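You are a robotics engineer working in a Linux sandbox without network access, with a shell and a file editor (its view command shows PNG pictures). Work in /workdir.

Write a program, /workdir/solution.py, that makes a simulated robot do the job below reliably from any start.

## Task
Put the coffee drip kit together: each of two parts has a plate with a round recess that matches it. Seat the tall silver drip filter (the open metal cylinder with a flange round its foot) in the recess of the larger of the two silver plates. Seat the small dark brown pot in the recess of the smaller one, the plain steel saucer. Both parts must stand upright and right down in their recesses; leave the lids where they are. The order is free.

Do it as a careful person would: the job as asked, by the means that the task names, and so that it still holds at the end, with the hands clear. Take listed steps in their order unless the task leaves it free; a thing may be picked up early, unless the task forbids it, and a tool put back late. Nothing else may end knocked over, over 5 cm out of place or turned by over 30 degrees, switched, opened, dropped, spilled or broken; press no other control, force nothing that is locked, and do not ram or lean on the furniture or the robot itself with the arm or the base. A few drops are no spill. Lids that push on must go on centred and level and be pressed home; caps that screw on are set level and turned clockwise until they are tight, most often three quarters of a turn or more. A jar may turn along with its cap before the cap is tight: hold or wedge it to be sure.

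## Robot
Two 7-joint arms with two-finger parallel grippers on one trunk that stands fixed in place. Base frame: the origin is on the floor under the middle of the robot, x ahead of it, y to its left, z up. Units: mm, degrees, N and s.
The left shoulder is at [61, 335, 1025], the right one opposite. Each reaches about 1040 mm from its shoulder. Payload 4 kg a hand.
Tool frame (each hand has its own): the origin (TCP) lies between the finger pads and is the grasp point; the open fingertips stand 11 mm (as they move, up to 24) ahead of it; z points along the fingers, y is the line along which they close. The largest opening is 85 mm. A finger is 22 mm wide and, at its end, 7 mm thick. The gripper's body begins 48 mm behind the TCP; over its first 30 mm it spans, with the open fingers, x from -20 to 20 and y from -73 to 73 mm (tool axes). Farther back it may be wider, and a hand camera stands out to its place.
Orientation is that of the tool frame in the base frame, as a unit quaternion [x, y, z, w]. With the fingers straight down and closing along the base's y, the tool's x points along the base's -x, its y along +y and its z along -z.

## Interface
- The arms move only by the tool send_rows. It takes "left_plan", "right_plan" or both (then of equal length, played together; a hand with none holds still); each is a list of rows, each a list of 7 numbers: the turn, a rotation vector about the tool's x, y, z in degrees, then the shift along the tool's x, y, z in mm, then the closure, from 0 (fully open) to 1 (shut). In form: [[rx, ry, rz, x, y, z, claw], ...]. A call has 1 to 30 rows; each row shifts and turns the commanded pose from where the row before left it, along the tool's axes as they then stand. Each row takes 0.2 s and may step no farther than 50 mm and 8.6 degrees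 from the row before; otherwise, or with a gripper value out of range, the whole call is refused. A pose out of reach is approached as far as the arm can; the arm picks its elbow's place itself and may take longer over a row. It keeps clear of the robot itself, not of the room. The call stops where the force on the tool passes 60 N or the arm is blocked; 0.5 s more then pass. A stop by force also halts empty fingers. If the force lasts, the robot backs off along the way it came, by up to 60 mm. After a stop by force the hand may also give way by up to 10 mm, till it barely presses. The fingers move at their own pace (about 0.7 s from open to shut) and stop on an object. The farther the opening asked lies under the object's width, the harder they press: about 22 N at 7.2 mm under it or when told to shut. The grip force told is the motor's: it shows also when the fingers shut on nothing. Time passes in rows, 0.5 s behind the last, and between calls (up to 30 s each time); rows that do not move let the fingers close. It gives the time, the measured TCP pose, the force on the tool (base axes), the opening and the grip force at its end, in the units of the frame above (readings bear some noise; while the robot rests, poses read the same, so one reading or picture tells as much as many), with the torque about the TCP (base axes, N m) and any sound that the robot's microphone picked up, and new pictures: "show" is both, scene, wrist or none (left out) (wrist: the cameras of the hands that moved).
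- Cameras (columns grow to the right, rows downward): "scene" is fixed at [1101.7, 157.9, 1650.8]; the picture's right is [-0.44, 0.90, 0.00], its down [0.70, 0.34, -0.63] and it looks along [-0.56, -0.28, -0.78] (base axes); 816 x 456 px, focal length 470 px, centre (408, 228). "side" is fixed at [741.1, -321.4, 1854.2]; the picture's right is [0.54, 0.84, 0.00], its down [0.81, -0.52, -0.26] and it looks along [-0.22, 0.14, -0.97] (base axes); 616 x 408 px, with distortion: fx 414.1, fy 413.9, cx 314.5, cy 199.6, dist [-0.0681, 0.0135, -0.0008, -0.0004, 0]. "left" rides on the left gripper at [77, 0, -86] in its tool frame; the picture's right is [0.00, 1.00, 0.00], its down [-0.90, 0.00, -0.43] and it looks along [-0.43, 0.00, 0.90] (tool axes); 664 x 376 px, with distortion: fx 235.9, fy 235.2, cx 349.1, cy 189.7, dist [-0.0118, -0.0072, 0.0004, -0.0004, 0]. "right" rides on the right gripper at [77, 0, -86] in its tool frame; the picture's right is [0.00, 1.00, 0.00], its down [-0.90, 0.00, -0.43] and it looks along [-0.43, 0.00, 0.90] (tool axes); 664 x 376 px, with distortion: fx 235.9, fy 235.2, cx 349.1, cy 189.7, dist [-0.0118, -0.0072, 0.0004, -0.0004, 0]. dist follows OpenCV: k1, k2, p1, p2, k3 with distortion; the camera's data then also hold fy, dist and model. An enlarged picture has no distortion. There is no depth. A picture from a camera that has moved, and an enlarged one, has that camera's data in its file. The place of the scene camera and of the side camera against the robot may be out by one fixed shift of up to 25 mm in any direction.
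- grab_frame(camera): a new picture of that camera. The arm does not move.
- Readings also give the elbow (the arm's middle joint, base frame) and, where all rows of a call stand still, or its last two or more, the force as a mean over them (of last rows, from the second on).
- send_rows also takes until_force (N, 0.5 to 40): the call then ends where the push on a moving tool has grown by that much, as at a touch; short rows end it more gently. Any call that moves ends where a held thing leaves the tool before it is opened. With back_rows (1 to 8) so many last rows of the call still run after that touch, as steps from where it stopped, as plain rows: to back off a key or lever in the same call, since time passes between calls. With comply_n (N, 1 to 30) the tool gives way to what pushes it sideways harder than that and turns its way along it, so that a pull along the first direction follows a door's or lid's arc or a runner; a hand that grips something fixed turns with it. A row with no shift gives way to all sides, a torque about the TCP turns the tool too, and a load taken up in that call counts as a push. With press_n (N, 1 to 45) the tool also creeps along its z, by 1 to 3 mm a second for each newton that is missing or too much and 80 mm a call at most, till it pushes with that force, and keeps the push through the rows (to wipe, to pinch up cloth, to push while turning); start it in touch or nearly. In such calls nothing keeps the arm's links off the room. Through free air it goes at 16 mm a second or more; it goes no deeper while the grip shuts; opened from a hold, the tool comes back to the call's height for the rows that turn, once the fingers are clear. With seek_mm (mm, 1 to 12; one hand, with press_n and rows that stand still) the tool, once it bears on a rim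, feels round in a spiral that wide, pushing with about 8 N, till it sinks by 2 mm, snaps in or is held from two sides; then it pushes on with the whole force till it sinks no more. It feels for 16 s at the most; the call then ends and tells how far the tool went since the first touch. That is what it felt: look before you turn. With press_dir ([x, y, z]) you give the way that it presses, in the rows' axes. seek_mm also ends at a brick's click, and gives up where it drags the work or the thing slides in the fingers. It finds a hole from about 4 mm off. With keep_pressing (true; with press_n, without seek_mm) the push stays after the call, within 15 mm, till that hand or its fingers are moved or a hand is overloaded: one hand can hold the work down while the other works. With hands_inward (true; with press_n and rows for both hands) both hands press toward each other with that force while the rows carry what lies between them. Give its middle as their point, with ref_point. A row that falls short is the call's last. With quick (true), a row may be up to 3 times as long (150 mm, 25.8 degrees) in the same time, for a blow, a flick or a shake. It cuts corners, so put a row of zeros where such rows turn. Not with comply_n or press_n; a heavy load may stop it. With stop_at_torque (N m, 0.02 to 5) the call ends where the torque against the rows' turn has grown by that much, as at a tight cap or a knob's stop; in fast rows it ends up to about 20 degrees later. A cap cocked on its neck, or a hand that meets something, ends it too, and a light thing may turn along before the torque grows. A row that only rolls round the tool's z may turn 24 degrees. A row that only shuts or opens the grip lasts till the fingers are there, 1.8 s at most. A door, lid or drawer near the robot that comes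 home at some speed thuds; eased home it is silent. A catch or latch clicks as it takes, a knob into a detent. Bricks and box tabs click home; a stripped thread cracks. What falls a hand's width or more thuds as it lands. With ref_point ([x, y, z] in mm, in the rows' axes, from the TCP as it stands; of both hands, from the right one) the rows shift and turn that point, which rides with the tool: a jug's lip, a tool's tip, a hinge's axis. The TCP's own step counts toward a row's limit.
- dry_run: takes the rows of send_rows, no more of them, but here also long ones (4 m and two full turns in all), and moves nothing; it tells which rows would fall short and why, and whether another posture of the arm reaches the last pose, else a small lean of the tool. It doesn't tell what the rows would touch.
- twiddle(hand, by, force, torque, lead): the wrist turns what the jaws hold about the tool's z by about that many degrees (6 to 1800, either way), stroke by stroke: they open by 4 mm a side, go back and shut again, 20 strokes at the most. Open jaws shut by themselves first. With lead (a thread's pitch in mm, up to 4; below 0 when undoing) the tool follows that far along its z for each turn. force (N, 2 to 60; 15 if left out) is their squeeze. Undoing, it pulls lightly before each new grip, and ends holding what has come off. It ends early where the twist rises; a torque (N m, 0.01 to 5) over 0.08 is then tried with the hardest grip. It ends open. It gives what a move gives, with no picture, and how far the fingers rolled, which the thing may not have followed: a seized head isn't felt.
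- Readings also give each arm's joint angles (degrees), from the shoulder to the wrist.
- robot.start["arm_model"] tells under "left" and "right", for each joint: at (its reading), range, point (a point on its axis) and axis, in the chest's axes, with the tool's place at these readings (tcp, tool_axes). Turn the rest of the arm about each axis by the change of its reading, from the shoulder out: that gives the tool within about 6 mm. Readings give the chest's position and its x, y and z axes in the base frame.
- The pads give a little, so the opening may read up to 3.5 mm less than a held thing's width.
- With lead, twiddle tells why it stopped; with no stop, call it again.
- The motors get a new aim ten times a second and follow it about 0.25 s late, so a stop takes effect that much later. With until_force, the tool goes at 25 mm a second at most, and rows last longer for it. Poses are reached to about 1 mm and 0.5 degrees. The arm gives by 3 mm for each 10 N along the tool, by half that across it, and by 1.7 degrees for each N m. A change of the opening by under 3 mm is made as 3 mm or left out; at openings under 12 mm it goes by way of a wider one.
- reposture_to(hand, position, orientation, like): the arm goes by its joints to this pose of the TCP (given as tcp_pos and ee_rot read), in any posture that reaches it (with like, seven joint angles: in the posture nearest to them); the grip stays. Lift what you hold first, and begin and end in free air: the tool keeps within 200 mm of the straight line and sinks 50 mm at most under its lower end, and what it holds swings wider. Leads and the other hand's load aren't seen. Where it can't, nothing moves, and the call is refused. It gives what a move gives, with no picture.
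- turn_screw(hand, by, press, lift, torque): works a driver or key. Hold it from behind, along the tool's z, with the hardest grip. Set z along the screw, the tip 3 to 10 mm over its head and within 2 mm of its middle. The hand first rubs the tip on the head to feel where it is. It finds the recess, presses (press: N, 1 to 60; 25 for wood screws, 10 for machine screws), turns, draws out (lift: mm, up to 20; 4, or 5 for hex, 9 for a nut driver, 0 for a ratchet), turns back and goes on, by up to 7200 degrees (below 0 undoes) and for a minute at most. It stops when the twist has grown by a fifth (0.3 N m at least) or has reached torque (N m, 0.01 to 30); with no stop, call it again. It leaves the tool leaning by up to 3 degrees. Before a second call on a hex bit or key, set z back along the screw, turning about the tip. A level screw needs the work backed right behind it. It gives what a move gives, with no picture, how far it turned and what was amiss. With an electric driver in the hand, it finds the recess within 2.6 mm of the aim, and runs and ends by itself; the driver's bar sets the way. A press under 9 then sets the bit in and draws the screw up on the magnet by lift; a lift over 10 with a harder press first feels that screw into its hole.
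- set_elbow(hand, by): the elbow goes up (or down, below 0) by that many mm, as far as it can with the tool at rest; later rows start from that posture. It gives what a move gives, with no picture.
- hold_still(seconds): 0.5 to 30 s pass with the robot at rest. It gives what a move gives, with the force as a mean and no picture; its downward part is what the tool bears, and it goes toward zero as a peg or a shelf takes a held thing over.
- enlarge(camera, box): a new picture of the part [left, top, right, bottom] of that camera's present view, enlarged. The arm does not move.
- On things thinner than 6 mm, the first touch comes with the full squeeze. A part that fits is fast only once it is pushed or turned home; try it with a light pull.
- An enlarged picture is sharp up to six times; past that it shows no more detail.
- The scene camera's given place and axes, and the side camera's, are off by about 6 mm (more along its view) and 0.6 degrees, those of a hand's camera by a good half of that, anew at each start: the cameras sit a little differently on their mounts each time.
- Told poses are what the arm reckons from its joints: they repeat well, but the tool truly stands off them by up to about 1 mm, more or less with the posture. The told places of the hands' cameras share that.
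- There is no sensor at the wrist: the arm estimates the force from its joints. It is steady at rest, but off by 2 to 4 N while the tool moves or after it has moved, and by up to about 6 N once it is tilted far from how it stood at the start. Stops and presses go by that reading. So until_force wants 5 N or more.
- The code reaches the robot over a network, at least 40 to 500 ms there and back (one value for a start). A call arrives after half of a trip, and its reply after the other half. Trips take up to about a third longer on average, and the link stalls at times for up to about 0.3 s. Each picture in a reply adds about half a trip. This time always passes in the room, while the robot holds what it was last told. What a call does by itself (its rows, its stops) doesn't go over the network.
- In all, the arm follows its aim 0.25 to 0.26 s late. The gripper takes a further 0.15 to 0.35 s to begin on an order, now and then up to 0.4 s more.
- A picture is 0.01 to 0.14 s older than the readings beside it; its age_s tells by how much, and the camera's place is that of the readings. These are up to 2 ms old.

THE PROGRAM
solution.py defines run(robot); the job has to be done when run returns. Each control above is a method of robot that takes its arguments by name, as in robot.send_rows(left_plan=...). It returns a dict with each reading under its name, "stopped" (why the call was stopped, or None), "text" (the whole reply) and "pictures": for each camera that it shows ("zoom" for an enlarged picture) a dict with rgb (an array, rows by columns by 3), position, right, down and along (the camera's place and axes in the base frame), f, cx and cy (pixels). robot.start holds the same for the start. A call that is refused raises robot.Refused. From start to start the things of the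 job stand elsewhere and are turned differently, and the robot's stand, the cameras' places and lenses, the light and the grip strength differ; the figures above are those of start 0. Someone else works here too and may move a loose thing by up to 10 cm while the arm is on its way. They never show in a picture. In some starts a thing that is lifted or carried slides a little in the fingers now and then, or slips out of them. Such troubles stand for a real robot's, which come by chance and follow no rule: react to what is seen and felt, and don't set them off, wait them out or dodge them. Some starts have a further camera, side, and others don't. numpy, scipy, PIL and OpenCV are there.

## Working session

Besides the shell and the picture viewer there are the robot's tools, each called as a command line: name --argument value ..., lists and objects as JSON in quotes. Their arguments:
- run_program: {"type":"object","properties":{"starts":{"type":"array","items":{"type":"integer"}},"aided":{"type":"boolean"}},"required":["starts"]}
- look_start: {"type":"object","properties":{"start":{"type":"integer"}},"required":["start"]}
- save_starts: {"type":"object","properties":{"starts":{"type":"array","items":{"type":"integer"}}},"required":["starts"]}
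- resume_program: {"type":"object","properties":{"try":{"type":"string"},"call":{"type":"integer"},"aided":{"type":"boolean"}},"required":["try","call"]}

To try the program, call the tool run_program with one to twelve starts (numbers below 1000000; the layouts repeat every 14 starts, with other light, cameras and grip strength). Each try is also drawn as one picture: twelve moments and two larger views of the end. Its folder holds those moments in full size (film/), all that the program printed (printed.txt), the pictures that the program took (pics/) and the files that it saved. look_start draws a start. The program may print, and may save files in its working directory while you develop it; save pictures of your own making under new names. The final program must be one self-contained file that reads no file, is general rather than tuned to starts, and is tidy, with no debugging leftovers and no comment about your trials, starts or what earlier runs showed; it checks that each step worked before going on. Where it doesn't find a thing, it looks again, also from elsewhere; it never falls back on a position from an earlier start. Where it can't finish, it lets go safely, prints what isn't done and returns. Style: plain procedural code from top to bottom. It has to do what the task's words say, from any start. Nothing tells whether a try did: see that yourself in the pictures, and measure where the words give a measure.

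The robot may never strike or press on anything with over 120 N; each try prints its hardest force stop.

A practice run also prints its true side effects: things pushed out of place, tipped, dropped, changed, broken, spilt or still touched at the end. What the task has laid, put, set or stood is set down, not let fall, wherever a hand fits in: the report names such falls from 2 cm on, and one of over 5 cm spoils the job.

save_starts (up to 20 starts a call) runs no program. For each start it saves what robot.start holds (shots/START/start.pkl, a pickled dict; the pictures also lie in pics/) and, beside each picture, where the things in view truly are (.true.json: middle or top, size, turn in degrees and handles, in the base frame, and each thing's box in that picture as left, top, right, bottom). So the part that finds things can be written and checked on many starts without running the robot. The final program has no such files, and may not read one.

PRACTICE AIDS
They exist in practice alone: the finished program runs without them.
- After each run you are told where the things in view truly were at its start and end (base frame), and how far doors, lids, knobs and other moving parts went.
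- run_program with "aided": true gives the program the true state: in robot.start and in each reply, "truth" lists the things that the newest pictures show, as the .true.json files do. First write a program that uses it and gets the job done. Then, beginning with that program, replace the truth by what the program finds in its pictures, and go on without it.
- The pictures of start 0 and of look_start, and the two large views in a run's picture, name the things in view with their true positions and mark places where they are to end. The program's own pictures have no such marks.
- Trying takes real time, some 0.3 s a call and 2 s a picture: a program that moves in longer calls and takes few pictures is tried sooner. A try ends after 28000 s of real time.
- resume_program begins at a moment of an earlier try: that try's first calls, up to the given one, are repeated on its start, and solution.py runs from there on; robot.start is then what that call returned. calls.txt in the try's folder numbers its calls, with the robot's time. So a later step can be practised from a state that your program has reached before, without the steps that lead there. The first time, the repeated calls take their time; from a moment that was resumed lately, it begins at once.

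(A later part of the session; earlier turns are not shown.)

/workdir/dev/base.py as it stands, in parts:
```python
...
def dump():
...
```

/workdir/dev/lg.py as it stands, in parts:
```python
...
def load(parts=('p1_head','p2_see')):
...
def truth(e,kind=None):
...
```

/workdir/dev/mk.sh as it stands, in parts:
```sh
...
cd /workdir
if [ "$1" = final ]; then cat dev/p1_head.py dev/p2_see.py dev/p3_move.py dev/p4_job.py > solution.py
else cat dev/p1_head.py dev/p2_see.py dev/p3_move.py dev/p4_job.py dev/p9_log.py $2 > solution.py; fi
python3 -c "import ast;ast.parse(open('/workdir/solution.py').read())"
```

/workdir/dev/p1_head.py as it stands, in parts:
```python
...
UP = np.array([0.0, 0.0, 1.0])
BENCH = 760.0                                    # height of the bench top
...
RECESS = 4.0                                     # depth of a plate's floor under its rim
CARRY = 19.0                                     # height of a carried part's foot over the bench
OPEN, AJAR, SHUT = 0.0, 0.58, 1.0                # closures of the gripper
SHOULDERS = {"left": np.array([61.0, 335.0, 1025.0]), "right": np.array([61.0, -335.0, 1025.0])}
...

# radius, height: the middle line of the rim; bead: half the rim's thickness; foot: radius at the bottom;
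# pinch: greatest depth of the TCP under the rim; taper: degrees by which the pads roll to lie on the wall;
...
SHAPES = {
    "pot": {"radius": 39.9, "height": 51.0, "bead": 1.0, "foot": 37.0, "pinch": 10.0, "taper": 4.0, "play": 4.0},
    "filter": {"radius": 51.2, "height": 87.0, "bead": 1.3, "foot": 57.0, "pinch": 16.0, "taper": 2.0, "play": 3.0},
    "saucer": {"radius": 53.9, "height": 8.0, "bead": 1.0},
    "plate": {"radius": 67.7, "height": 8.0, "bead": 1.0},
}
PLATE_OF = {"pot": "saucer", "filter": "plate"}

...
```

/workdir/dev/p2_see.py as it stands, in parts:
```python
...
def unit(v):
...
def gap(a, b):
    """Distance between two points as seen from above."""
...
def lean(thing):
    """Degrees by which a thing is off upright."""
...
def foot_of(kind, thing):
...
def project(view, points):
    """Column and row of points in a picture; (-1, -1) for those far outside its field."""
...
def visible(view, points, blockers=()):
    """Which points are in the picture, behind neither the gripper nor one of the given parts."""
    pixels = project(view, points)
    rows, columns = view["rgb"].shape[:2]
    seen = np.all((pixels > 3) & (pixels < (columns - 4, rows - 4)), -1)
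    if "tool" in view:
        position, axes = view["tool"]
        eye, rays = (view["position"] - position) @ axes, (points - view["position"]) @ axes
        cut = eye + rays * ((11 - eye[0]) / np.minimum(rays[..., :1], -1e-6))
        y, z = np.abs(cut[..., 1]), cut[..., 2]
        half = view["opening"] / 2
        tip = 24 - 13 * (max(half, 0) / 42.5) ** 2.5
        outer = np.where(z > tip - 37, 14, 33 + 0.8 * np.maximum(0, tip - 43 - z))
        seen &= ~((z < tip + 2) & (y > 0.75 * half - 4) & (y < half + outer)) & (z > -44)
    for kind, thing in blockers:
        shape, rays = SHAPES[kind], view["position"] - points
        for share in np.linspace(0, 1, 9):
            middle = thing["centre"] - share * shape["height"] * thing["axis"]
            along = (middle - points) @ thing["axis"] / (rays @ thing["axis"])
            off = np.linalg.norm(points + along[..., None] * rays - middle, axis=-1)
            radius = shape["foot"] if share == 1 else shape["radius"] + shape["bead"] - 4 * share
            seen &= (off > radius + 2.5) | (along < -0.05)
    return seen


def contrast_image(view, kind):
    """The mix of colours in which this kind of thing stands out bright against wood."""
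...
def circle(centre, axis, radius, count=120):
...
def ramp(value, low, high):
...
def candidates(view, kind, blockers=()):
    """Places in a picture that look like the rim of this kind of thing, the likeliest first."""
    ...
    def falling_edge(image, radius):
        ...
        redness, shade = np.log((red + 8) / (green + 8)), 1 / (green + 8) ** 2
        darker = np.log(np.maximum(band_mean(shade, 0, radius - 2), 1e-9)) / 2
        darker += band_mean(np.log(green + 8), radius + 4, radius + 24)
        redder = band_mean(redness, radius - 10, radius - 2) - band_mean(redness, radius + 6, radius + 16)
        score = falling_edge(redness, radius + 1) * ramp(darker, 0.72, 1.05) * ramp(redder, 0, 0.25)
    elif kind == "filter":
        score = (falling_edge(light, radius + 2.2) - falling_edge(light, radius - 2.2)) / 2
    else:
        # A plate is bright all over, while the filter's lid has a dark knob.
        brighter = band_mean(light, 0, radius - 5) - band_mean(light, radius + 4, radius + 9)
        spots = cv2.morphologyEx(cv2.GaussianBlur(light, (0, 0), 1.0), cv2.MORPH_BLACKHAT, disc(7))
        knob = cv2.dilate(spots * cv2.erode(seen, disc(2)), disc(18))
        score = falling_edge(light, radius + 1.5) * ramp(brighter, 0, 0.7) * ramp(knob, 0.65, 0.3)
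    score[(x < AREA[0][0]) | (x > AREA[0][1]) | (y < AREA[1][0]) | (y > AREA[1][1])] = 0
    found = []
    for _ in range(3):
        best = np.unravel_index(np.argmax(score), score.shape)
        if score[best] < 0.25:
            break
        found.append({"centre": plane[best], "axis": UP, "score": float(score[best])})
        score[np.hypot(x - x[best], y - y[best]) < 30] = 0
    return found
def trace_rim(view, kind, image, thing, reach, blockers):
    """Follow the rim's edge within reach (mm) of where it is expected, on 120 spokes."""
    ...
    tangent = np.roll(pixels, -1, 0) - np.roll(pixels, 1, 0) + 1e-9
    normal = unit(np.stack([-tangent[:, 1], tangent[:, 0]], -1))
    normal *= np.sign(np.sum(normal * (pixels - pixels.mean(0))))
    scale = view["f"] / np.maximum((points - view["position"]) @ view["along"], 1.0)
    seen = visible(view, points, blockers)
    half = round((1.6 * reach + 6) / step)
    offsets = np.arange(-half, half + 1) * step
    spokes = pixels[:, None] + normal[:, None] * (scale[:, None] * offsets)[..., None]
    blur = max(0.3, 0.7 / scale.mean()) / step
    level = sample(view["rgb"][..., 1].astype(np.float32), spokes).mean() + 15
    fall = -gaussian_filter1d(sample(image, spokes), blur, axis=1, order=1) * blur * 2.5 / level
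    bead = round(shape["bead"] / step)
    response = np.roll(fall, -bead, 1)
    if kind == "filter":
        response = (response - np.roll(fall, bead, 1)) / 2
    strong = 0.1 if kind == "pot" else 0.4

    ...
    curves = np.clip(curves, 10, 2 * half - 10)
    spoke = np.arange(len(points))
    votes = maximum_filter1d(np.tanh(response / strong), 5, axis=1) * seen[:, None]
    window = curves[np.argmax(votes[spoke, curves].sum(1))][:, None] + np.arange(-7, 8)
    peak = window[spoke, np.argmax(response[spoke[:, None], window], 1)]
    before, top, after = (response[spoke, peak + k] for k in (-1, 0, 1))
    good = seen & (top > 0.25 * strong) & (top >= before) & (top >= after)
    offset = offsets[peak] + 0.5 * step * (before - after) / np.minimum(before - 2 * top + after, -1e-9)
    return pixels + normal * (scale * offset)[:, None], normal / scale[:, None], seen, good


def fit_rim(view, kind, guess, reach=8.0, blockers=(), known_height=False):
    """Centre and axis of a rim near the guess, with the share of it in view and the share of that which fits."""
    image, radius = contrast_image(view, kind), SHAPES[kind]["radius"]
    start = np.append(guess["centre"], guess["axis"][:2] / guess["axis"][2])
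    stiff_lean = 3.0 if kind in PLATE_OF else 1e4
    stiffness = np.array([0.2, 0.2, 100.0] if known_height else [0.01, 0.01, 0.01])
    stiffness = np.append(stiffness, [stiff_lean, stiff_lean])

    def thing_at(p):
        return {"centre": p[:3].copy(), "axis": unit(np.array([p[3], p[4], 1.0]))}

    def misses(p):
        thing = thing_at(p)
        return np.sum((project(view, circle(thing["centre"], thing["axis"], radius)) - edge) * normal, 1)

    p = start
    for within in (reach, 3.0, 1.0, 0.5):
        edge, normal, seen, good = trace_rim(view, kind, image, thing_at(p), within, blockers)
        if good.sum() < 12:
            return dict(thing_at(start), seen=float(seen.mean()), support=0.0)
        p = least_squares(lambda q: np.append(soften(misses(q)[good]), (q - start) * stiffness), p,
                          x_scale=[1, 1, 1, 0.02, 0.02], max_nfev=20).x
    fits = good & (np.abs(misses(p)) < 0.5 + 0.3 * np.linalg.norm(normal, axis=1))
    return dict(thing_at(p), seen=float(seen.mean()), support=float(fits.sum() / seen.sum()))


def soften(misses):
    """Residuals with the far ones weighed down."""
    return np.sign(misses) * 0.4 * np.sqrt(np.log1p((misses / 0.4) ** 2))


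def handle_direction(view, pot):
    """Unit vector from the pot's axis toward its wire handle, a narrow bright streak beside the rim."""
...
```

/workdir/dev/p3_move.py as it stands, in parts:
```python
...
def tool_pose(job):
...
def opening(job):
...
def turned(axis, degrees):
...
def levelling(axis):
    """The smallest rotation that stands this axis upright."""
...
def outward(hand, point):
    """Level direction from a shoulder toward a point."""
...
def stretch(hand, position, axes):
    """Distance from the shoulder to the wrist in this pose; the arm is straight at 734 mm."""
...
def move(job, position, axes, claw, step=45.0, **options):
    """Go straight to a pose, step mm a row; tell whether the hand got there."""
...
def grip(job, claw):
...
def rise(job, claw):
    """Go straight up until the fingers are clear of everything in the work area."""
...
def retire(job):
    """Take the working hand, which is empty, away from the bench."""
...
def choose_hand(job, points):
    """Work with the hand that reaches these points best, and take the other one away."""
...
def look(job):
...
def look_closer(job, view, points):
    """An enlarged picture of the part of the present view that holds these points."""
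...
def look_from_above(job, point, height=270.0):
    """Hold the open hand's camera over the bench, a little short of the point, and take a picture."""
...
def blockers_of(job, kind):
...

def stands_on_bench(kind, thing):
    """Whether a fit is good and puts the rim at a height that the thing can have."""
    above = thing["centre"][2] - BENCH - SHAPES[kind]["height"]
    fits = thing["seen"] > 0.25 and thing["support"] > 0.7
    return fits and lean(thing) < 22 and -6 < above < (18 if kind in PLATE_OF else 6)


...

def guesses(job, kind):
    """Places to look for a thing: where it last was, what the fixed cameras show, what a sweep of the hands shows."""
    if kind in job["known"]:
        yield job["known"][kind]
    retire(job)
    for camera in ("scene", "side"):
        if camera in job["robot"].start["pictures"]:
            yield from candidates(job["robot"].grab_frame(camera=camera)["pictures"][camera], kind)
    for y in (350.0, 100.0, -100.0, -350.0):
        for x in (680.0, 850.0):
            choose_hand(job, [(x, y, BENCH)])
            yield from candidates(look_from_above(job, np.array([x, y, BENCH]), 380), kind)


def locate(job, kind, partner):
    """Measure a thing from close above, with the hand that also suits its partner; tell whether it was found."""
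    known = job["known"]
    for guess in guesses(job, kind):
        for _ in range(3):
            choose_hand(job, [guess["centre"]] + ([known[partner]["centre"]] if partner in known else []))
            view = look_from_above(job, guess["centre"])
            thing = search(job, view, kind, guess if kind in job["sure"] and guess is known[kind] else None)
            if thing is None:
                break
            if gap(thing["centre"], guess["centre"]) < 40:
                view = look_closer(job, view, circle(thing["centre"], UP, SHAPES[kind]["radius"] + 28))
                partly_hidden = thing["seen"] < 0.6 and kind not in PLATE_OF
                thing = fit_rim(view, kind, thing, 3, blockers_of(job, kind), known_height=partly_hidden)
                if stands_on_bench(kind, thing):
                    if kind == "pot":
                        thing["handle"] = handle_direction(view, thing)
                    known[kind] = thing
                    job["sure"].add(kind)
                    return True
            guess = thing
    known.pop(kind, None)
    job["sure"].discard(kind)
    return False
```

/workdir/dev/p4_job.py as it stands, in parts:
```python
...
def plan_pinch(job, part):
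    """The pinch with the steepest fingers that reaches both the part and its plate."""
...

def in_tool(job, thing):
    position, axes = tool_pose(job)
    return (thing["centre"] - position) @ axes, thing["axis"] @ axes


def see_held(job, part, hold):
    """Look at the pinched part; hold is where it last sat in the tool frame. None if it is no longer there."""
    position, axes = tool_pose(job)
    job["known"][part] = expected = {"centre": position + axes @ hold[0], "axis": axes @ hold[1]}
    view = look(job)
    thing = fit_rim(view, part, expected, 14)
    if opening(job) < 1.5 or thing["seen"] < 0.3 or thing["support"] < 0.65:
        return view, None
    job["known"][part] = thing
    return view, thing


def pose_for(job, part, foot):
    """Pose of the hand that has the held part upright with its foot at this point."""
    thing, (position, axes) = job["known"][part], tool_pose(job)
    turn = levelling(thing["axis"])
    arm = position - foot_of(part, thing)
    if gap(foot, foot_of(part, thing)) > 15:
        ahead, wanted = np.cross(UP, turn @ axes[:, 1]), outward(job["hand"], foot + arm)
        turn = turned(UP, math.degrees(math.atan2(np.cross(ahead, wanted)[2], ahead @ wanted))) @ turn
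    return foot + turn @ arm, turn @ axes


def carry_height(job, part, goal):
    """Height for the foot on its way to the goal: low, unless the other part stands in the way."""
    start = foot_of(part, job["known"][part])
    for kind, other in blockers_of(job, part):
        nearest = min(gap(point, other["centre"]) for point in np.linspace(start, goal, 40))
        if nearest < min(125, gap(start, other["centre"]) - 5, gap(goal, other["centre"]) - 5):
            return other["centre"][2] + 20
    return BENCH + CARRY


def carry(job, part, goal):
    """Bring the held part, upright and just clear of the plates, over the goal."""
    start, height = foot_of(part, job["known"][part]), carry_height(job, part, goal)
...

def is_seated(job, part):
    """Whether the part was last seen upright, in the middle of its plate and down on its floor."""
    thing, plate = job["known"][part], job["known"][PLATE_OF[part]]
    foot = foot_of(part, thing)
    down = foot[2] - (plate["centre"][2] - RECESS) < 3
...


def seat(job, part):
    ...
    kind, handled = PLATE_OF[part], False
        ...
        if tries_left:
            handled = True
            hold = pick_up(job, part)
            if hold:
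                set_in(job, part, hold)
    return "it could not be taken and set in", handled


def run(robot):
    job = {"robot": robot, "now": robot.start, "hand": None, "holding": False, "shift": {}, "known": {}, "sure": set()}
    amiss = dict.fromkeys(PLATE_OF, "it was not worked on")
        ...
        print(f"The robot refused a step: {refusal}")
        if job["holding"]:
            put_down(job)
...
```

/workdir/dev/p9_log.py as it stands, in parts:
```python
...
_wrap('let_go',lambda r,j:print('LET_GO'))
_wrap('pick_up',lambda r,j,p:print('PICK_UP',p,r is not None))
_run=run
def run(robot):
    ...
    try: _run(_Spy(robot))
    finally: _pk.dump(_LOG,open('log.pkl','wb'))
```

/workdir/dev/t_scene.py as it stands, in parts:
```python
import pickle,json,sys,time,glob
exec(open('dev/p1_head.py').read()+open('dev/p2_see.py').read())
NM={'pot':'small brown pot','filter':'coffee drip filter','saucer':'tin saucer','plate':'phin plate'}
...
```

```bash
cd /workdir; python3 - <<'E'
import re
s=open('dev/p2_see.py').read()
old=s[s.index('def fit_rim('):s.index('def soften(')]
new='''def fit_rim(view, kind, guess, reach=8.0, blockers=(), known_height=False, pinched=False):
    """Centre and axis of a rim near the guess, with the share of it in view and the share of that which fits."""
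    image, radius = contrast_image(view, kind), SHAPES[kind]["radius"]
    start = np.append(guess["centre"], guess["axis"][:2] / guess["axis"][2])
    stiff_lean = 3.0 if kind in PLATE_OF else 1e4
    stiffness = np.array([0.2, 0.2, 100.0] if known_height else [0.01, 0.01, 0.01])
    stiffness = np.append(stiffness, [stiff_lean, stiff_lean])

    def thing_at(p):
        return {"centre": p[:3].copy(), "axis": unit(np.array([p[3], p[4], 1.0]))}

    def misses(p):
        thing = thing_at(p)
        return np.sum((project(view, circle(thing["centre"], thing["axis"], radius)) - edge) * normal, 1)

    def costs(p):
        between_pads = off_the_pads(view, kind, thing_at(p)) if pinched else []
        return np.concatenate([soften(misses(p)[good]), (p - start) * stiffness, between_pads])

    p = start
    for within in (reach, 3.0, 1.0, 0.5):
        edge, normal, seen, good = trace_rim(view, kind, image, thing_at(p), within, blockers)
        if good.sum() < 12:
            return dict(thing_at(start), seen=float(seen.mean()), support=0.0)
        p = least_squares(costs, p, x_scale=[1, 1, 1, 0.02, 0.02], max_nfev=20).x
    fits = good & (np.abs(misses(p)) < 0.5 + 0.3 * np.linalg.norm(normal, axis=1))
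    return dict(thing_at(p), seen=float(seen.mean()), support=float(fits.sum() / seen.sum()))


W=[1.5,1.0]
def off_the_pads(view, part, thing):
    """Weighted misses of a pinched wall, which has to pass between the pads and lie along them."""
    position, axes = view["tool"]
    across = (thing["centre"] - position) @ axes[:, 1]
    roll = math.degrees(thing["axis"] @ axes[:, 1]) * np.sign(across)
    return [W[0] * (abs(across) - SHAPES[part]["radius"] + view["opening"] / 2), W[1]*(roll - SHAPES[part]["taper"])]


'''
open('dev/p2_see.py','w').write(s.replace(old,new))
E
cat > dev/t_held.py <<'E'
import sys; sys.path.insert(0,'/workdir/dev')
from lg import *
S=load(); np.set_printoptions(precision=1,suppress=True,linewidth=160,floatmode='fixed',sign=' ')
D=[(f[14:-4],e) for f in sorted(glob.glob('/workdir/data/*.pkl')) for e in pickle.load(open(f,'rb')) if e['kind'] in('pot','filter') and e['view']['opening']<15]
rng=np.random.default_rng(0)
for W in eval(sys.argv[1]):
    S['W'][:]=W; rows={}
    for run,e in D:
        kind=e['kind']; c,t=truth(e); H=S['SHAPES'][kind]['height']
        g={'centre':c+(H/2)*S['UP']+rng.normal(0,3,3)*(1,0.2,1),'axis':S['UP']}
        r=S['fit_rim'](e['view'],kind,g,14,pinched=True)
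        err=r['centre']-(H/2-.5)*r['axis']-c
        p,A=e['view']['tool']; s=np.sign((r['centre']-p)@A[:,1]); Y=S['unit'](A[:,1]*(1,1,0)); X=np.cross(Y,S['UP'])*-1
        rows.setdefault(kind,{}).setdefault(run,[]).append([err@X,err@Y*s,err[2],S['lean'](r)-t['tilt'],math.degrees(r['axis']@X) if t['tilt']<1 else np.nan,math.degrees(r['axis']@Y*s) if t['tilt']<1 else np.nan,r['support']*10])
    for kind in rows:
        a=np.concatenate(list(rows[kind].values())); print(W,kind,len(a),'mean',np.nanmean(a,0),'sd',np.nanstd(a,0),'max',np.nanmax(abs(a),0)[:6],'minsup',a[:,6].min().round(1))
        if len(sys.argv)>2:
            for run,b in rows[kind].items(): print('    ',run,np.nanmean(b,0),np.nanstd(b,0))
E
python3 -W ignore dev/t_held.py "[(0.5,0.3),(1.5,1),(3,2),(3,0.3),(0.5,2)]"; python3 -W ignore dev/t_held.py "[(1.5,1)]" v
```

```text
(0.5, 0.3) pot 44 mean [-0.0  0.2  1.2  0.1 -0.2  0.5  9.7] sd [ 1.0  0.9  1.1  0.7  0.4  0.3  0.4] max [ 2.0  2.0  3.7  1.5  0.8  1.2] minsup 8.3
(0.5, 0.3) filter 45 mean [ 0.0  0.5  0.3  0.4 -0.4 -0.2  9.4] sd [ 0.4  0.7  1.0  0.5  0.4  0.4  0.4] max [ 1.2  2.1  2.3  1.6  1.2  1.0] minsup 8.4
(1.5, 1) pot 44 mean [ 0.1 -0.0  1.5  0.3 -0.7  0.4  9.6] sd [ 1.1  0.9  1.2  0.8  0.7  0.2  0.5] max [ 2.0  2.5  4.3  1.8  1.5  0.9] minsup 8.1
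(1.5, 1) filter 45 mean [-0.1  0.9 -0.0  0.3  0.0 -0.2  9.4] sd [ 0.4  0.5  1.1  0.5  0.7  0.1  0.4] max [ 1.2  1.7  2.6  2.5  2.5  0.4] minsup 8.6
(3, 2) pot 44 mean [ 0.1 -0.1  1.5  0.4 -0.8  0.3  9.6] sd [ 1.1  0.9  1.2  0.9  0.8  0.2  0.5] max [ 2.0  2.7  4.4  1.9  1.7  0.8] minsup 8.1
(3, 2) filter 45 mean [-0.1  0.9 -0.0  0.3  0.2 -0.1  9.3] sd [ 0.4  0.5  1.1  0.6  0.7  0.2  0.4] max [ 1.2  1.7  2.6  2.9  2.9  0.4] minsup 8.6
(3, 0.3) pot 44 mean [ 0.1 -0.2  1.7  0.5 -0.7  0.9  9.6] sd [ 1.1  0.9  1.4  0.9  0.7  0.5  0.4] max [ 2.0  3.1  5.2  2.3  1.4  1.9] minsup 8.0
(3, 0.3) filter 45 mean [-0.0  1.2 -0.4  0.5  0.1 -0.4  9.4] sd [ 0.4  0.7  1.3  0.7  0.8  0.5  0.4] max [ 1.3  2.6  3.3  3.0  2.9  1.3] minsup 8.6
(0.5, 2) pot 44 mean [-0.0  0.3  1.1  0.1 -0.2  0.3  9.6] sd [ 1.0  1.1  1.1  0.6  0.4  0.2  0.5] max [ 2.0  2.5  3.4  1.3  0.8  0.8] minsup 7.8
(0.5, 2) filter 45 mean [ 0.0  0.3  0.5  0.2 -0.4 -0.1  9.4] sd [ 0.4  0.8  1.1  0.4  0.4  0.2  0.4] max [ 1.2  2.7  2.9  0.9  0.9  0.5] minsup 8.5
(1.5, 1) pot 44 mean [ 0.1 -0.0  1.5  0.3 -0.7  0.4  9.6] sd [ 1.1  0.9  1.2  0.8  0.7  0.2  0.5] max [ 2.0  2.5  4.3  1.8  1.5  0.9] minsup 8.1
     007_start0 [ 1.3 -0.5  2.8  1.5 -1.4  0.4  9.4] [ 0.4  0.2  0.4  0.1  0.1  0.2  0.3]
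     008_start1 [-0.2  1.3  0.4  0.5 -0.8  0.2  9.7] [ 0.3  0.4  0.3  0.4  0.1  0.1  0.3]
     008_start13 [ 0.3 -1.3  0.7  0.3  0.8  0.2  9.9] [ 0.4  0.7  0.5  0.6  0.0  0.0  0.1]
     008_start2 [-1.1  0.0  0.8  0.0  0.0  0.5  9.9] [ 0.3  0.2  0.5  0.7  0.5  0.2  0.1]
     008_start3 [ 0.7 -0.8  1.9 -0.3  0.3  0.5  9.1] [ 0.3  0.3  0.6  0.7  0.0  0.0  0.6]
     008_start4 [ 1.7 -0.4  3.5  0.8 -1.3  0.6  9.2] [ 0.2  0.4  0.7  0.8  0.1  0.3  0.4]
     008_start5 [-0.2  0.7  0.5  0.2 -0.8  0.2 10.0] [ 0.3  0.4  0.3  0.7  0.1  0.0  0.0]
     008_start8 [-1.6  0.2  1.1 -0.3  nan  nan  9.7] [ 0.3  0.4  0.3  0.6  nan  nan  0.2]
(1.5, 1) filter 45 mean [-0.1  0.9 -0.0  0.3  0.0 -0.2  9.4] sd [ 0.4  0.5  1.1  0.5  0.7  0.1  0.4] max [ 1.2  1.7  2.6  2.5  2.5  0.4] minsup 8.6
     007_start0 [ 0.2  1.2  1.4  0.0 -0.8 -0.1  9.6] [ 0.3  0.4  0.3  0.7  0.0  0.2  0.1]
     008_start1 [ 0.1  0.8 -0.4  0.0 -0.0 -0.2  9.0] [ 0.3  0.4  0.2  0.3  0.3  0.1  0.2]
     008_start13 [-0.4  0.5 -2.1  0.3  0.2 -0.1  9.4] [ 0.2  0.3  0.3  0.2  0.2  0.1  0.1]
     008_start2 [-0.2  0.9  0.9  0.5  0.4 -0.0  8.8] [ 0.2  0.3  0.3  0.2  0.1  0.1  0.1]
     008_start3 [ 0.6  0.5 -0.9  0.6  1.0 -0.3  9.8] [ 0.4  0.6  0.3  1.0  1.1  0.1  0.3]
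     008_start4 [ 0.1  0.8 -0.2  0.2 -0.1 -0.2  9.7] [ 0.2  0.3  0.3  0.3  0.2  0.1  0.2]
     008_start5 [-0.4  1.2  1.0  0.3 -0.3 -0.1  9.6] [ 0.2  0.3  0.3  0.1  0.2  0.0  0.1]
     008_start8 [-0.4  1.0  0.6  0.2 -0.2 -0.2  9.3] [ 0.2  0.4  0.4  0.2  0.2  0.1  0.2]
```

```bash
cd /workdir; sed -i '/^W=\[1.5,1.0\]/d; s/W\[0\] \* (abs/0.5 * (abs/; s/W\[1\]\*(roll/0.6 * (roll/' dev/p2_see.py; sed -i "s/S\['W'\]\[:\]=W; //" dev/t_held.py
cat > dev/t_free.py <<'E'
import sys; sys.path.insert(0,'/workdir/dev')
from lg import *
S=load(); np.set_printoptions(precision=1,suppress=True,linewidth=170,floatmode='fixed',sign=' ')
if len(sys.argv)>1: exec(sys.argv[1],S)
rows={}
for f in sorted(glob.glob('/workdir/data/*.pkl')):
  for e in pickle.load(open(f,'rb')):
    kind=e['kind']; v=e['view']; part=kind in('pot','filter')
    if part and v['opening']<15: continue
    c,t=truth(e); H=S['SHAPES'][kind]['height']; top=c+((H/2-.5) if part else 4)*S['UP']
    if part and t['tilt']>0: continue
    r=S['fit_rim'](v,kind,{'centre':top,'axis':S['UP']},5,e['blockers'])
    if r['support']<.6: print('low',f,e['n'],kind,r['seen'],r['support']); continue
    p,A=v['tool']; Y=S['unit'](A[:,1]*(1,1,0)); X=-np.cross(Y,S['UP']); err=r['centre']-top
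    key=(kind,'wide' if 'dist' in v else 'zoom','open' if v['opening']>60 else 'ajar' if v['opening']>15 else 'held','all' if r['seen']>.7 else 'part')
    rows.setdefault(key,[]).append([err@X,err@Y,err[2],math.degrees(r['axis']@X),math.degrees(r['axis']@Y),r['support']*10])
for k in sorted(rows):
    a=np.array(rows[k]); print('%-7s%s %s %-5s'%k,'%3d'%len(a),'mean',a.mean(0),'sd',a.std(0),'minsup %.2f'%(a[:,5].min()/10))
E
python3 dev/t_free.py
```

```text
low /workdir/data/008_start1.pkl 15 saucer 0.0 0.0
low /workdir/data/008_start3.pkl 104 plate 0.075 0.0
low /workdir/data/008_start3.pkl 106 plate 0.09166666666666666 0.0
low /workdir/data/008_start4.pkl 15 saucer 0.0 0.0
filter wide ajar all    13 mean [-0.0 -0.1  1.0  0.1 -0.2  9.5] sd [ 0.4  0.8  0.6  0.3  0.8  0.3] minsup 0.92
filter wide open all    24 mean [-0.5  0.0  1.1 -0.4  0.1  9.9] sd [ 0.6  0.9  0.5  0.3  0.3  0.2] minsup 0.96
filter zoom open all    24 mean [-0.9  0.2  0.1 -1.5  0.0  9.1] sd [ 0.7  0.9  0.5  0.6  0.5  0.4] minsup 0.83
plate  wide held all    16 mean [-0.5  0.2  0.6  0.0  0.0 10.0] sd [ 0.9  1.0  1.0  0.0  0.0  0.0] minsup 1.00
plate  wide held part   22 mean [-0.3 -0.4  2.2  0.0 -0.0 10.0] sd [ 0.4  1.1  1.5  0.0  0.0  0.0] minsup 1.00
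plate  wide open all    11 mean [-0.6 -0.2  2.1  0.0  0.0 10.0] sd [ 0.8  1.2  0.8  0.0  0.0  0.0] minsup 1.00
plate  wide open part   13 mean [-1.0 -0.3  2.8  0.0 -0.0 10.0] sd [ 0.7  1.4  0.8  0.0  0.0  0.1] minsup 0.98
plate  zoom open all    11 mean [-0.5  0.1  0.3 -0.0 -0.0 10.0] sd [ 0.8  1.2  0.6  0.0  0.0  0.0] minsup 1.00
plate  zoom open part   13 mean [-0.9 -0.1  0.9  0.0 -0.0 10.0] sd [ 0.7  1.4  0.8  0.0  0.0  0.0] minsup 1.00
pot    wide ajar all    10 mean [-0.2 -0.3  0.4  0.1 -0.2  9.2] sd [ 1.0  1.0  0.7  0.6  0.5  0.6] minsup 0.80
pot    wide open all    24 mean [ 0.4 -0.3 -1.2 -0.1  0.8  8.8] sd [ 1.1  0.8  1.2  2.1  1.3  0.7] minsup 0.78
pot    zoom open all    24 mean [-0.2 -0.1  0.7  0.4  0.0  9.2] sd [ 1.0  0.6  0.9  0.6  0.3  0.4] minsup 0.81
saucer wide held all    10 mean [-0.2 -0.0 -0.6 -0.0 -0.0 10.0] sd [ 0.8  0.4  0.5  0.0  0.0  0.0] minsup 1.00
saucer wide held part   28 mean [-0.3 -0.1 -0.7  0.0  0.0  9.8] sd [ 0.9  0.6  0.9  0.0  0.0  0.3] minsup 0.89
saucer wide open all    10 mean [-0.9 -0.1  0.8 -0.0 -0.0 10.0] sd [ 1.3  0.7  0.8  0.0  0.0  0.0] minsup 1.00
saucer wide open part   12 mean [-0.8  0.1  2.0 -0.0 -0.0  9.7] sd [ 1.1  0.3  1.0  0.0  0.0  0.2] minsup 0.93
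saucer zoom open all    10 mean [-0.5  0.0 -1.7 -0.0 -0.0 10.0] sd [ 1.2  0.5  1.0  0.0  0.0  0.0] minsup 1.00
saucer zoom open part   12 mean [-0.3  0.2 -2.5 -0.0 -0.0  9.8] sd [ 1.0  0.3  0.9  0.0  0.0  0.2] minsup 0.95
```

```bash
cd /workdir; python3 - <<'E'
s=open('dev/p2_see.py').read()
s=s.replace("blur = max(0.3, 0.7 / scale.mean()) / step",'blur = max(shape["blur"], 0.7 / scale.mean()) / step')
s=s.replace("""    return pixels + normal * (scale * offset)[:, None], normal / scale[:, None], seen, good""","""    glare = 0.0 if kind in PLATE_OF else 0.65    # pixels by which a bright plate looks larger than it is
    return pixels + normal * (scale * offset - glare)[:, None], normal / scale[:, None], seen, good""")
open('dev/p2_see.py','w').write(s)
s=open('dev/p1_head.py').read()
s=s.replace('"bead": 1.0,','"bead": 1.0, "blur": 0.3,').replace('"bead": 1.3,','"bead": 1.3, "blur": 0.7,').replace('"bead": 1.0}','"bead": 1.0, "blur": 0.3}')
open('dev/p1_head.py','w').write(s)
E
python3 dev/t_free.py "SHAPES['saucer']['radius']=53.3;SHAPES['plate']['radius']=67.5" | grep -v low; python3 dev/t_free.py "SHAPES['filter']['blur']=1.0;SHAPES['pot']['blur']=0.5" | grep "^filter\|^pot";  python3 dev/t_free.py "SHAPES['filter']['bead']=1.0;SHAPES['pot']['blur']=0.2" | grep "^filter\|^pot"
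```

```text
filter wide ajar all    13 mean [ 0.0 -0.2  1.0  0.1 -0.5  9.5] sd [ 0.4  0.8  0.6  0.3  0.7  0.3] minsup 0.90
filter wide open all    24 mean [-0.5  0.0  1.1 -0.4  0.1  9.9] sd [ 0.6  0.9  0.5  0.3  0.3  0.1] minsup 0.97
filter zoom open all    24 mean [-0.8  0.1  0.9 -0.8  0.1  9.7] sd [ 0.5  0.9  0.6  0.3  0.3  0.2] minsup 0.93
plate  wide held all    16 mean [-0.3 -0.2 -0.2  0.0  0.0 10.0] sd [ 0.8  0.9  1.1  0.0  0.0  0.0] minsup 1.00
plate  wide held part   22 mean [-0.4 -0.3  1.4  0.0 -0.0 10.0] sd [ 0.4  1.0  1.5  0.0  0.0  0.0] minsup 1.00
plate  wide open all    11 mean [-0.2 -0.2  0.2  0.0  0.0 10.0] sd [ 0.8  1.2  0.9  0.0  0.0  0.0] minsup 1.00
plate  wide open part   13 mean [-0.5 -0.3  0.9  0.0 -0.0 10.0] sd [ 0.7  1.4  0.8  0.0  0.0  0.1] minsup 0.98
plate  zoom open all    11 mean [-0.4  0.1 -0.3 -0.0 -0.0 10.0] sd [ 0.8  1.2  0.6  0.0  0.0  0.0] minsup 1.00
plate  zoom open part   13 mean [-0.8 -0.1  0.2  0.0 -0.0 10.0] sd [ 0.7  1.4  0.8  0.0  0.0  0.0] minsup 1.00
pot    wide ajar all    10 mean [-0.2 -0.3  0.4  0.1 -0.2  9.2] sd [ 1.0  1.0  0.7  0.6  0.5  0.6] minsup 0.80
pot    wide open all    24 mean [ 0.4 -0.3 -1.2 -0.1  0.8  8.8] sd [ 1.1  0.8  1.2  2.1  1.3  0.7] minsup 0.78
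pot    zoom open all    24 mean [-0.2 -0.1  0.7  0.4  0.0  9.2] sd [ 1.0  0.6  0.9  0.6  0.3  0.4] minsup 0.81
saucer wide held all    10 mean [-0.2 -0.3 -0.1 -0.0 -0.0 10.0] sd [ 0.8  0.4  0.5  0.0  0.0  0.0] minsup 1.00
saucer wide held part   28 mean [-0.1 -0.1 -0.3  0.0  0.0  9.8] sd [ 0.9  0.7  0.9  0.0  0.0  0.3] minsup 0.89
saucer wide open all    10 mean [-0.8 -0.1  0.3 -0.0 -0.0 10.0] sd [ 1.3  0.7  0.8  0.0  0.0  0.0] minsup 1.00
saucer wide open part   12 mean [-0.7  0.1  1.5 -0.0 -0.0  9.7] sd [ 1.1  0.3  0.9  0.0  0.0  0.2] minsup 0.92
saucer zoom open all    10 mean [-0.8 -0.0 -0.4 -0.0 -0.0 10.0] sd [ 1.2  0.5  1.0  0.0  0.0  0.0] minsup 1.00
saucer zoom open part   12 mean [-0.6  0.2 -1.2 -0.0 -0.0  9.7] sd [ 1.0  0.3  0.9  0.0  0.0  0.2] minsup 0.95
filter wide ajar all    13 mean [ 0.1 -0.3  0.9  0.1 -0.6  9.0] sd [ 0.4  0.8  0.6  0.3  0.6  0.5] minsup 0.82
filter wide open all    24 mean [-0.5 -0.0  1.1 -0.5  0.1  9.8] sd [ 0.6  0.9  0.5  0.3  0.3  0.2] minsup 0.94
filter zoom open all    24 mean [-0.8  0.1  1.1 -0.7  0.1  9.7] sd [ 0.5  0.9  0.6  0.3  0.3  0.2] minsup 0.93
pot    wide ajar all    10 mean [-0.2 -0.3  0.4  0.1 -0.3  9.1] sd [ 1.0  1.0  0.7  0.6  0.4  0.6] minsup 0.80
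pot    wide open all    24 mean [ 0.4 -0.3 -1.2 -0.1  0.8  8.8] sd [ 1.1  0.8  1.2  2.1  1.3  0.7] minsup 0.78
pot    zoom open all    24 mean [-0.1 -0.1  0.8  0.6  0.0  9.5] sd [ 1.0  0.6  0.9  0.6  0.3  0.4] minsup 0.83
filter wide ajar all    13 mean [ 0.0 -0.1  1.2  0.2 -0.2  9.7] sd [ 0.4  0.8  0.6  0.3  0.5  0.2] minsup 0.93
filter wide open all    24 mean [-0.5  0.0  1.2 -0.3  0.1  9.9] sd [ 0.6  0.9  0.5  0.3  0.3  0.1] minsup 0.97
filter zoom open all    24 mean [-0.7  0.2  1.2 -0.6  0.1  9.9] sd [ 0.5  0.9  0.5  0.2  0.3  0.1] minsup 0.96
pot    wide ajar all    10 mean [-0.2 -0.3  0.4  0.1 -0.2  9.2] sd [ 1.0  1.0  0.7  0.6  0.5  0.6] minsup 0.80
pot    wide open all    24 mean [ 0.4 -0.3 -1.2 -0.1  0.8  8.8] sd [ 1.1  0.8  1.2  2.1  1.3  0.7] minsup 0.78
pot    zoom open all    24 mean [-0.2 -0.1  0.7  0.4  0.0  9.2] sd [ 1.0  0.6  0.9  0.6  0.3  0.4] minsup 0.81
```

```bash
cd /workdir; python3 - <<'E'
s=open('dev/p1_head.py').read()
a=s.index('# radius, height:'); b=s.index('PLATE_OF =')
s=s[:a]+'''# radius, height: the middle line of the rim; foot: radius at the bottom; pinch: greatest depth of the TCP under
# the rim; taper: degrees by which the pads roll to lie on the wall; play: how far off a plate's middle it may stand
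SHAPES = {
    "pot": {"radius": 40.0, "height": 51.0, "foot": 37.0, "pinch": 10.0, "taper": 4.0, "play": 4.5},
    "filter": {"radius": 51.5, "height": 87.0, "foot": 57.0, "pinch": 16.0, "taper": 2.0, "play": 3.8},
    "saucer": {"radius": 53.2, "height": 8.0},
    "plate": {"radius": 67.5, "height": 8.0},
}
'''+s[b:]
s=s.replace('''CARRY = 19.0                                     # height of a carried part's foot over the bench
''','''BEAD = 1.0                                       # half the thickness of a rim
CLEARANCE = 20.0                                 # height of a carried part's foot over its plate's rim
STRIDE = 40.0                                    # how far a part is carried between two looks
''')
open('dev/p1_head.py','w').write(s)

s=open('dev/p2_see.py').read()
s=s.replace('shape["bead"]','BEAD').replace('max(shape["blur"], 0.7','max(0.6, 0.7')
s=s.replace('''        # A plate is bright all over, while the filter's lid has a dark knob.
''','''        # A plate is bright all over unless it mirrors a part, while the filter's lid has a dark knob.
''')
s=s.replace('''        score = falling_edge(light, radius + 1.5) * ramp(brighter, 0, 0.7) * ramp(knob, 0.65, 0.3)
''','''        plain = ramp(brighter, 0, 0.7) * ramp(knob, 0.65, 0.3)
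        for _, part in blockers:
            plain[np.hypot(x - part["centre"][0], y - part["centre"][1]) < 85] = 0.8
        score = falling_edge(light, radius + 2) * plain
''')
open('dev/p2_see.py','w').write(s)

s=open('dev/p3_move.py').read()
a=s.index('def guesses(')
s=s[:a]+'''def guesses(job, kind):
    """Places to look for a thing: where it last was, what the fixed cameras show, what a sweep of the hands shows."""
    if kind in job["known"]:
        yield job["known"][kind]
    for camera in ("scene", "side"):
        if camera in job["robot"].start["pictures"]:
            retire(job)
            view = job["robot"].grab_frame(camera=camera)["pictures"][camera]
            yield from candidates(view, kind, blockers_of(job, kind))
    for y in (350.0, 100.0, -100.0, -350.0):
        for x in (680.0, 850.0):
            choose_hand(job, [(x, y, BENCH)])
            yield from candidates(look_from_above(job, np.array([x, y, BENCH]), 380), kind, blockers_of(job, kind))


def examine(job, kind, guess, partner):
    """Measure a thing from close above, with a hand that also reaches its partner. None if it isn't about."""
    for _ in range(3):
        points = [guess["centre"]]
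        if partner and gap(partner["centre"], guess["centre"]) < 520:
            points.append(partner["centre"])
        choose_hand(job, points)
        view = look_from_above(job, guess["centre"])
        thing = search(job, view, kind, guess)
        if thing is None:
            return None
        if gap(thing["centre"], guess["centre"]) < 40:
            view = look_closer(job, view, circle(thing["centre"], UP, SHAPES[kind]["radius"] + 28))
            closer = fit_standing(job, view, kind, thing, 3)
            if closer:
                return dict(closer, handle=handle_direction(view, closer)) if kind == "pot" else closer
        guess = thing
    return None


def locate(job, kind, partner):
    """Find a thing and note its place; tell whether it was found."""
    tried = []
    for guess in guesses(job, kind):
        if all(gap(guess["centre"], place) > 30 for place in tried):
            tried.append(guess["centre"])
            thing = examine(job, kind, guess, job["known"].get(partner))
            if thing:
                job["known"][kind] = thing
                job["sure"].add(kind)
                return True
    job["known"].pop(kind, None)
    job["sure"].discard(kind)
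    return False
'''
a=s.index('def stands_on_bench('); b=s.index('def guesses(')
s=s[:a]+'''def fit_standing(job, view, kind, guess, reach):
    """The rim near a guess, provided that it fits well and lies at a height that the thing can have."""
    blockers = blockers_of(job, kind)
    thing = fit_rim(view, kind, guess, reach, blockers)
    if thing["seen"] < 0.35 and kind not in PLATE_OF:
        thing = fit_rim(view, kind, guess, reach, blockers, known_height=True)
    above = thing["centre"][2] - BENCH - SHAPES[kind]["height"]
    fits = thing["seen"] > 0.25 and thing["support"] > 0.65
    return thing if fits and lean(thing) < 22 and -8 < above < (18 if kind in PLATE_OF else 8) else None


def search(job, view, kind, near):
    """The thing in a hand camera's picture: near the place given, or else wherever it shows."""
    thing = fit_standing(job, view, kind, near, 10)
    if thing and thing["support"] > 0.85:
        return thing
    fits = [fit_standing(job, view, kind, guess, 10) for guess in candidates(view, kind, blockers_of(job, kind))]
    return max(filter(None, fits + [thing]), key=lambda fit: fit["seen"] * fit["support"], default=None)


'''+s[b:]
open('dev/p3_move.py','w').write(s)

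s=open('dev/p4_job.py').read()
a=s.index('def in_tool('); b=s.index('def is_seated(')
s=s[:a]+'''def in_tool(job, thing):
    position, axes = tool_pose(job)
    return {"centre": (thing["centre"] - position) @ axes, "axis": thing["axis"] @ axes}


def held(job):
    """Where the pinched part is now, going by how it last sat in the hand."""
    position, axes = tool_pose(job)
    return {"centre": position + axes @ job["hold"]["centre"], "axis": axes @ job["hold"]["axis"]}


def see_held(job, view, part):
    """Note how the part sits in the hand; tell whether it is still between the fingers."""
    job["known"][part] = held(job)
    thing = fit_rim(view, part, held(job), 14, pinched=True)
    if not 1.5 < opening(job) < 18 or thing["seen"] < 0.3 or thing["support"] < 0.65:
        return False
    job["hold"], job["known"][part] = in_tool(job, thing), thing
    return True


def pose_for(job, part, foot):
    """Pose of the hand that has the held part upright with its foot at this point."""
    thing, (position, axes) = held(job), tool_pose(job)
    turn = levelling(thing["axis"])
    arm = position - foot_of(part, thing)
    if gap(foot, foot_of(part, thing)) > 15:
        ahead, wanted = np.cross(UP, turn @ axes[:, 1]), outward(job["hand"], foot + arm)
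        turn = turned(UP, math.degrees(math.atan2(np.cross(ahead, wanted)[2], ahead @ wanted))) @ turn
    return foot + turn @ arm, turn @ axes


def carry(job, part, plate):
    """Lift the held part clear of the plates if it isn't; else take it one stride on, round the other part."""
    foot, goal = foot_of(part, held(job)), plate["centre"] + CLEARANCE * UP
    if foot[2] < goal[2] - 6:
        position, axes = tool_pose(job)
        move(job, position + (goal[2] - foot[2]) * UP, axes, SHUT, step=8)
        return
    point = foot + (goal - foot) / max(1, math.ceil(gap(foot, goal) / STRIDE))
    for _, other in blockers_of(job, part):
        lack = min(135, gap(goal, other["centre"])) - gap(point, other["centre"])
        point += max(0, lack) * unit((point - other["centre"]) * (1, 1, 0))
    point[2] = goal[2]
    move(job, *pose_for(job, part, point), SHUT, step=14)


def lower(job, position, axes):
    """Go down slowly, and no farther than to a light touch."""
    move(job, position, axes, SHUT, step=2, until_force=6)


def let_go(job):
    grip(job, AJAR)
    job["hold"] = None
    rise(job, AJAR)


def put_down(job):
    """Set whatever the fingers hold down on what lies under it, and open them."""
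    if opening(job) > 1.5:
        position, axes = tool_pose(job)
        lower(job, position - (position[2] - job["pinch_height"] + 8) * UP, axes)
    let_go(job)


def pick_up(job, part):
    """Pinch the part by its wall; tell whether it is held."""
    thing, pinch = job["known"][part], plan_pinch(job, part)
    if pinch is None:
        return False
    position, axes = pinch
    if not move(job, position + 55 * UP, axes, AJAR, step=35):
        return False
    again = fit_rim(look(job), part, thing)
    if again["support"] < 0.65 or gap(again["centre"], thing["centre"]) > 4:
        return False
    if not move(job, position, axes, AJAR, step=5, until_force=10):
        return False
    job["hold"], job["pinch_height"] = in_tool(job, thing), position[2]
    grip(job, SHUT)
    if see_held(job, look(job), part):
        return True
    let_go(job)
    return False


def follow_plate(job, view, kind):
    """Check in a picture that a plate still lies where it did, and note where it went if not."""
    plate = job["known"][kind]
    again = fit_rim(view, kind, plate, 5, blockers_of(job, kind), known_height=True)
    if again["seen"] < 0.2 or (again["support"] > 0.6 and gap(again["centre"], plate["centre"]) < 2.5):
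        return True
    if again["support"] < 0.85:
        again = search(job, view, kind, plate)
    if again:
        job["known"][kind] = again
    return again is not None


def set_in(job, part):
    """Carry the held part to its plate and seat it, looking before every step. The hand ends empty."""
    kind, first, lowerings = PLATE_OF[part], job["hold"], 0
    carry(job, part, job["known"][kind])
    for _ in range(35):
        view = look(job)
        if not see_held(job, view, part) or not follow_plate(job, view, kind):
            break
        thing, plate = job["known"][part], job["known"][kind]
        foot, floor = foot_of(part, thing), plate["centre"] - RECESS * UP
        centred = gap(foot, floor) < 0.75 * SHAPES[part]["play"] and lean(thing) < 3
        if lowerings and centred and foot[2] < floor[2] + 4:
            let_go(job)
            return
        slid = np.linalg.norm(job["hold"]["centre"] - first["centre"]) > 15
        swung = job["hold"]["axis"] @ first["axis"] < math.cos(math.radians(14))
        if slid or swung or lowerings == 4 or stretch(job["hand"], *pose_for(job, part, floor)) > 731:
            break
        if centred:
            lower(job, *pose_for(job, part, floor - 3 * UP))
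            lowerings += 1
        else:
            carry(job, part, plate)
    put_down(job)


'''+s[b:]
s=s.replace('''            hold = pick_up(job, part)
            if hold:
                set_in(job, part, hold)
''','''            if pick_up(job, part):
                set_in(job, part)
''').replace('"holding": False','"hold": None').replace('if job["holding"]:','if job["hold"]:')
open('dev/p4_job.py','w').write(s)

s=open('dev/p9_log.py').read()
s=s.replace("known_height=False):","known_height=False,pinched=False):").replace("print('PICK_UP',p,r is not None)","print('PICK_UP',p,r)")
s=s.replace("    finally: _pk.dump(_LOG,open('log.pkl','wb'))","    finally:\n        _pk.dump(_LOG,open('log.pkl','wb')); print(' '*2100)")
open('dev/p9_log.py','w').write(s)
E
dev/mk.sh; python3 dev/t_free.py | grep -v low; python3 -W ignore dev/t_held.py "[0]"; python3 dev/t_scene.py scene 2>&1 | tail -16 | cut -c1-200; rm runs/00[78]*/log.pkl
```

```text
filter wide ajar all    13 mean [-0.1  0.2  0.3  0.2 -0.1  9.7] sd [ 0.4  0.8  0.6  0.3  0.5  0.2] minsup 0.94
filter wide open all    24 mean [-0.1  0.1  0.2 -0.3  0.1  9.9] sd [ 0.6  0.9  0.5  0.3  0.3  0.1] minsup 0.97
filter zoom open all    24 mean [-0.4  0.2  0.1 -0.7  0.1  9.9] sd [ 0.5  0.9  0.5  0.3  0.3  0.1] minsup 0.95
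plate  wide held all    16 mean [-0.3 -0.2 -0.2  0.0  0.0 10.0] sd [ 0.8  0.9  1.1  0.0  0.0  0.0] minsup 1.00
plate  wide held part   22 mean [-0.4 -0.3  1.4  0.0 -0.0 10.0] sd [ 0.4  1.0  1.5  0.0  0.0  0.0] minsup 1.00
plate  wide open all    11 mean [-0.2 -0.2  0.2  0.0  0.0 10.0] sd [ 0.8  1.2  0.9  0.0  0.0  0.0] minsup 1.00
plate  wide open part   13 mean [-0.5 -0.3  0.9  0.0 -0.0 10.0] sd [ 0.7  1.4  0.8  0.0  0.0  0.1] minsup 0.98
plate  zoom open all    11 mean [-0.5  0.1 -0.0 -0.0 -0.0 10.0] sd [ 0.8  1.2  0.5  0.0  0.0  0.0] minsup 1.00
plate  zoom open part   13 mean [-0.8 -0.1  0.4  0.0 -0.0 10.0] sd [ 0.7  1.4  0.8  0.0  0.0  0.0] minsup 1.00
pot    wide ajar all    10 mean [-0.2 -0.3 -0.2 -0.1 -0.5  9.2] sd [ 1.0  1.1  1.0  1.2  0.9  0.6] minsup 0.82
pot    wide open all    24 mean [ 0.5 -0.3 -1.8 -0.2  0.8  8.8] sd [ 1.1  1.1  1.3  2.1  1.3  0.7] minsup 0.78
pot    zoom open all    24 mean [ 0.0 -0.1  0.3  0.6  0.0  9.5] sd [ 1.0  0.6  0.9  0.5  0.3  0.4] minsup 0.83
saucer wide held all    10 mean [-0.2 -0.5  0.3 -0.0 -0.0 10.0] sd [ 0.9  0.5  0.5  0.0  0.0  0.0] minsup 1.00
saucer wide held part   28 mean [-0.0 -0.1  0.2  0.0  0.0  9.8] sd [ 0.9  0.8  0.9  0.0  0.0  0.3] minsup 0.89
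saucer wide open all    10 mean [-0.9 -0.1  0.8 -0.0 -0.0 10.0] sd [ 1.3  0.7  0.8  0.0  0.0  0.0] minsup 1.00
saucer wide open part   12 mean [-0.8  0.1  2.0 -0.0 -0.0  9.7] sd [ 1.1  0.3  1.0  0.0  0.0  0.2] minsup 0.92
saucer zoom open all    10 mean [-1.0 -0.0  0.5 -0.0 -0.0 10.0] sd [ 1.2  0.5  1.0  0.0  0.0  0.0] minsup 1.00
saucer zoom open part   12 mean [-0.8  0.3  0.2 -0.0 -0.0  9.8] sd [ 1.0  0.3  0.8  0.0  0.0  0.2] minsup 0.95
0 pot 44 mean [-0.0  0.3  0.9  0.1 -0.1  0.4  9.7] sd [ 1.0  1.1  1.1  0.6  0.4  0.2  0.4] max [ 2.1  2.4  3.5  1.3  0.8  0.8] minsup 8.3
0 filter 45 mean [-0.1  0.6  0.2  0.3 -0.0 -0.0  9.9] sd [ 0.5  0.6  1.0  0.5  0.6  0.2  0.3] max [ 1.2  2.2  2.0  1.5  1.5  0.5] minsup 8.4
0 scene pot    0.64/12                       filter 0.71/11                       saucer 0.86/10 0.36/158              plate  0.85/9                         0.4s
1 scene pot    0.50/8 0.28/40                filter 0.60/5 0.26/66                saucer 0.80/10 0.36/172 0.28/175     plate  0.72/5                         0.4s
2 scene pot    0.50/17                       filter 0.71/8                        saucer 0.82/12 0.36/207 0.31/182     plate  0.86/9                         0.4s
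3 scene pot    0.64/15                       filter 0.63/15 0.25/216              saucer 0.85/13 0.29/208              plate  0.85/12                        0.4s
4 scene pot    0.51/13 0.34/236              filter 0.69/8                        saucer 0.82/9 0.34/234 0.31/502      plate  0.84/5 0.25/443                0.4s
5 scene pot    0.58/26                       filter 0.70/8 0.29/230               saucer 0.83/15 0.37/307 0.33/658     plate  0.82/10 0.27/353               0.4s
6 scene pot    0.45/14 0.25/23               filter 0.71/9                        saucer 0.82/10 0.39/237 0.27/208     plate  0.86/10                        0.4s
7 scene pot    0.50/12                       filter 0.69/9                        saucer 0.83/8 0.39/155 0.28/180      plate  0.85/9                         0.4s
8 scene pot    0.60/11                       filter 0.54/23                       saucer 0.82/13                       plate  0.82/17                        0.4s
9 scene pot    0.60/15                       filter 0.67/8                        saucer 0.84/9                        plate  0.86/8                         0.4s
10 scene pot    0.50/6                        filter 0.60/9                        saucer 0.72/8 0.28/212 0.25/180      plate  0.82/9                         0.4s
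11 scene pot    0.63/22                       filter 0.70/17                       saucer 0.83/16 0.32/167              plate  0.82/15                        0.4s
12 scene pot    0.60/22                       filter 0.50/30                       saucer 0.80/23                       plate  0.83/26                        0.4s
13 scene pot    0.64/16                       filter 0.66/18 0.25/239              saucer 0.79/15                       plate  0.83/17                        0.4s
```

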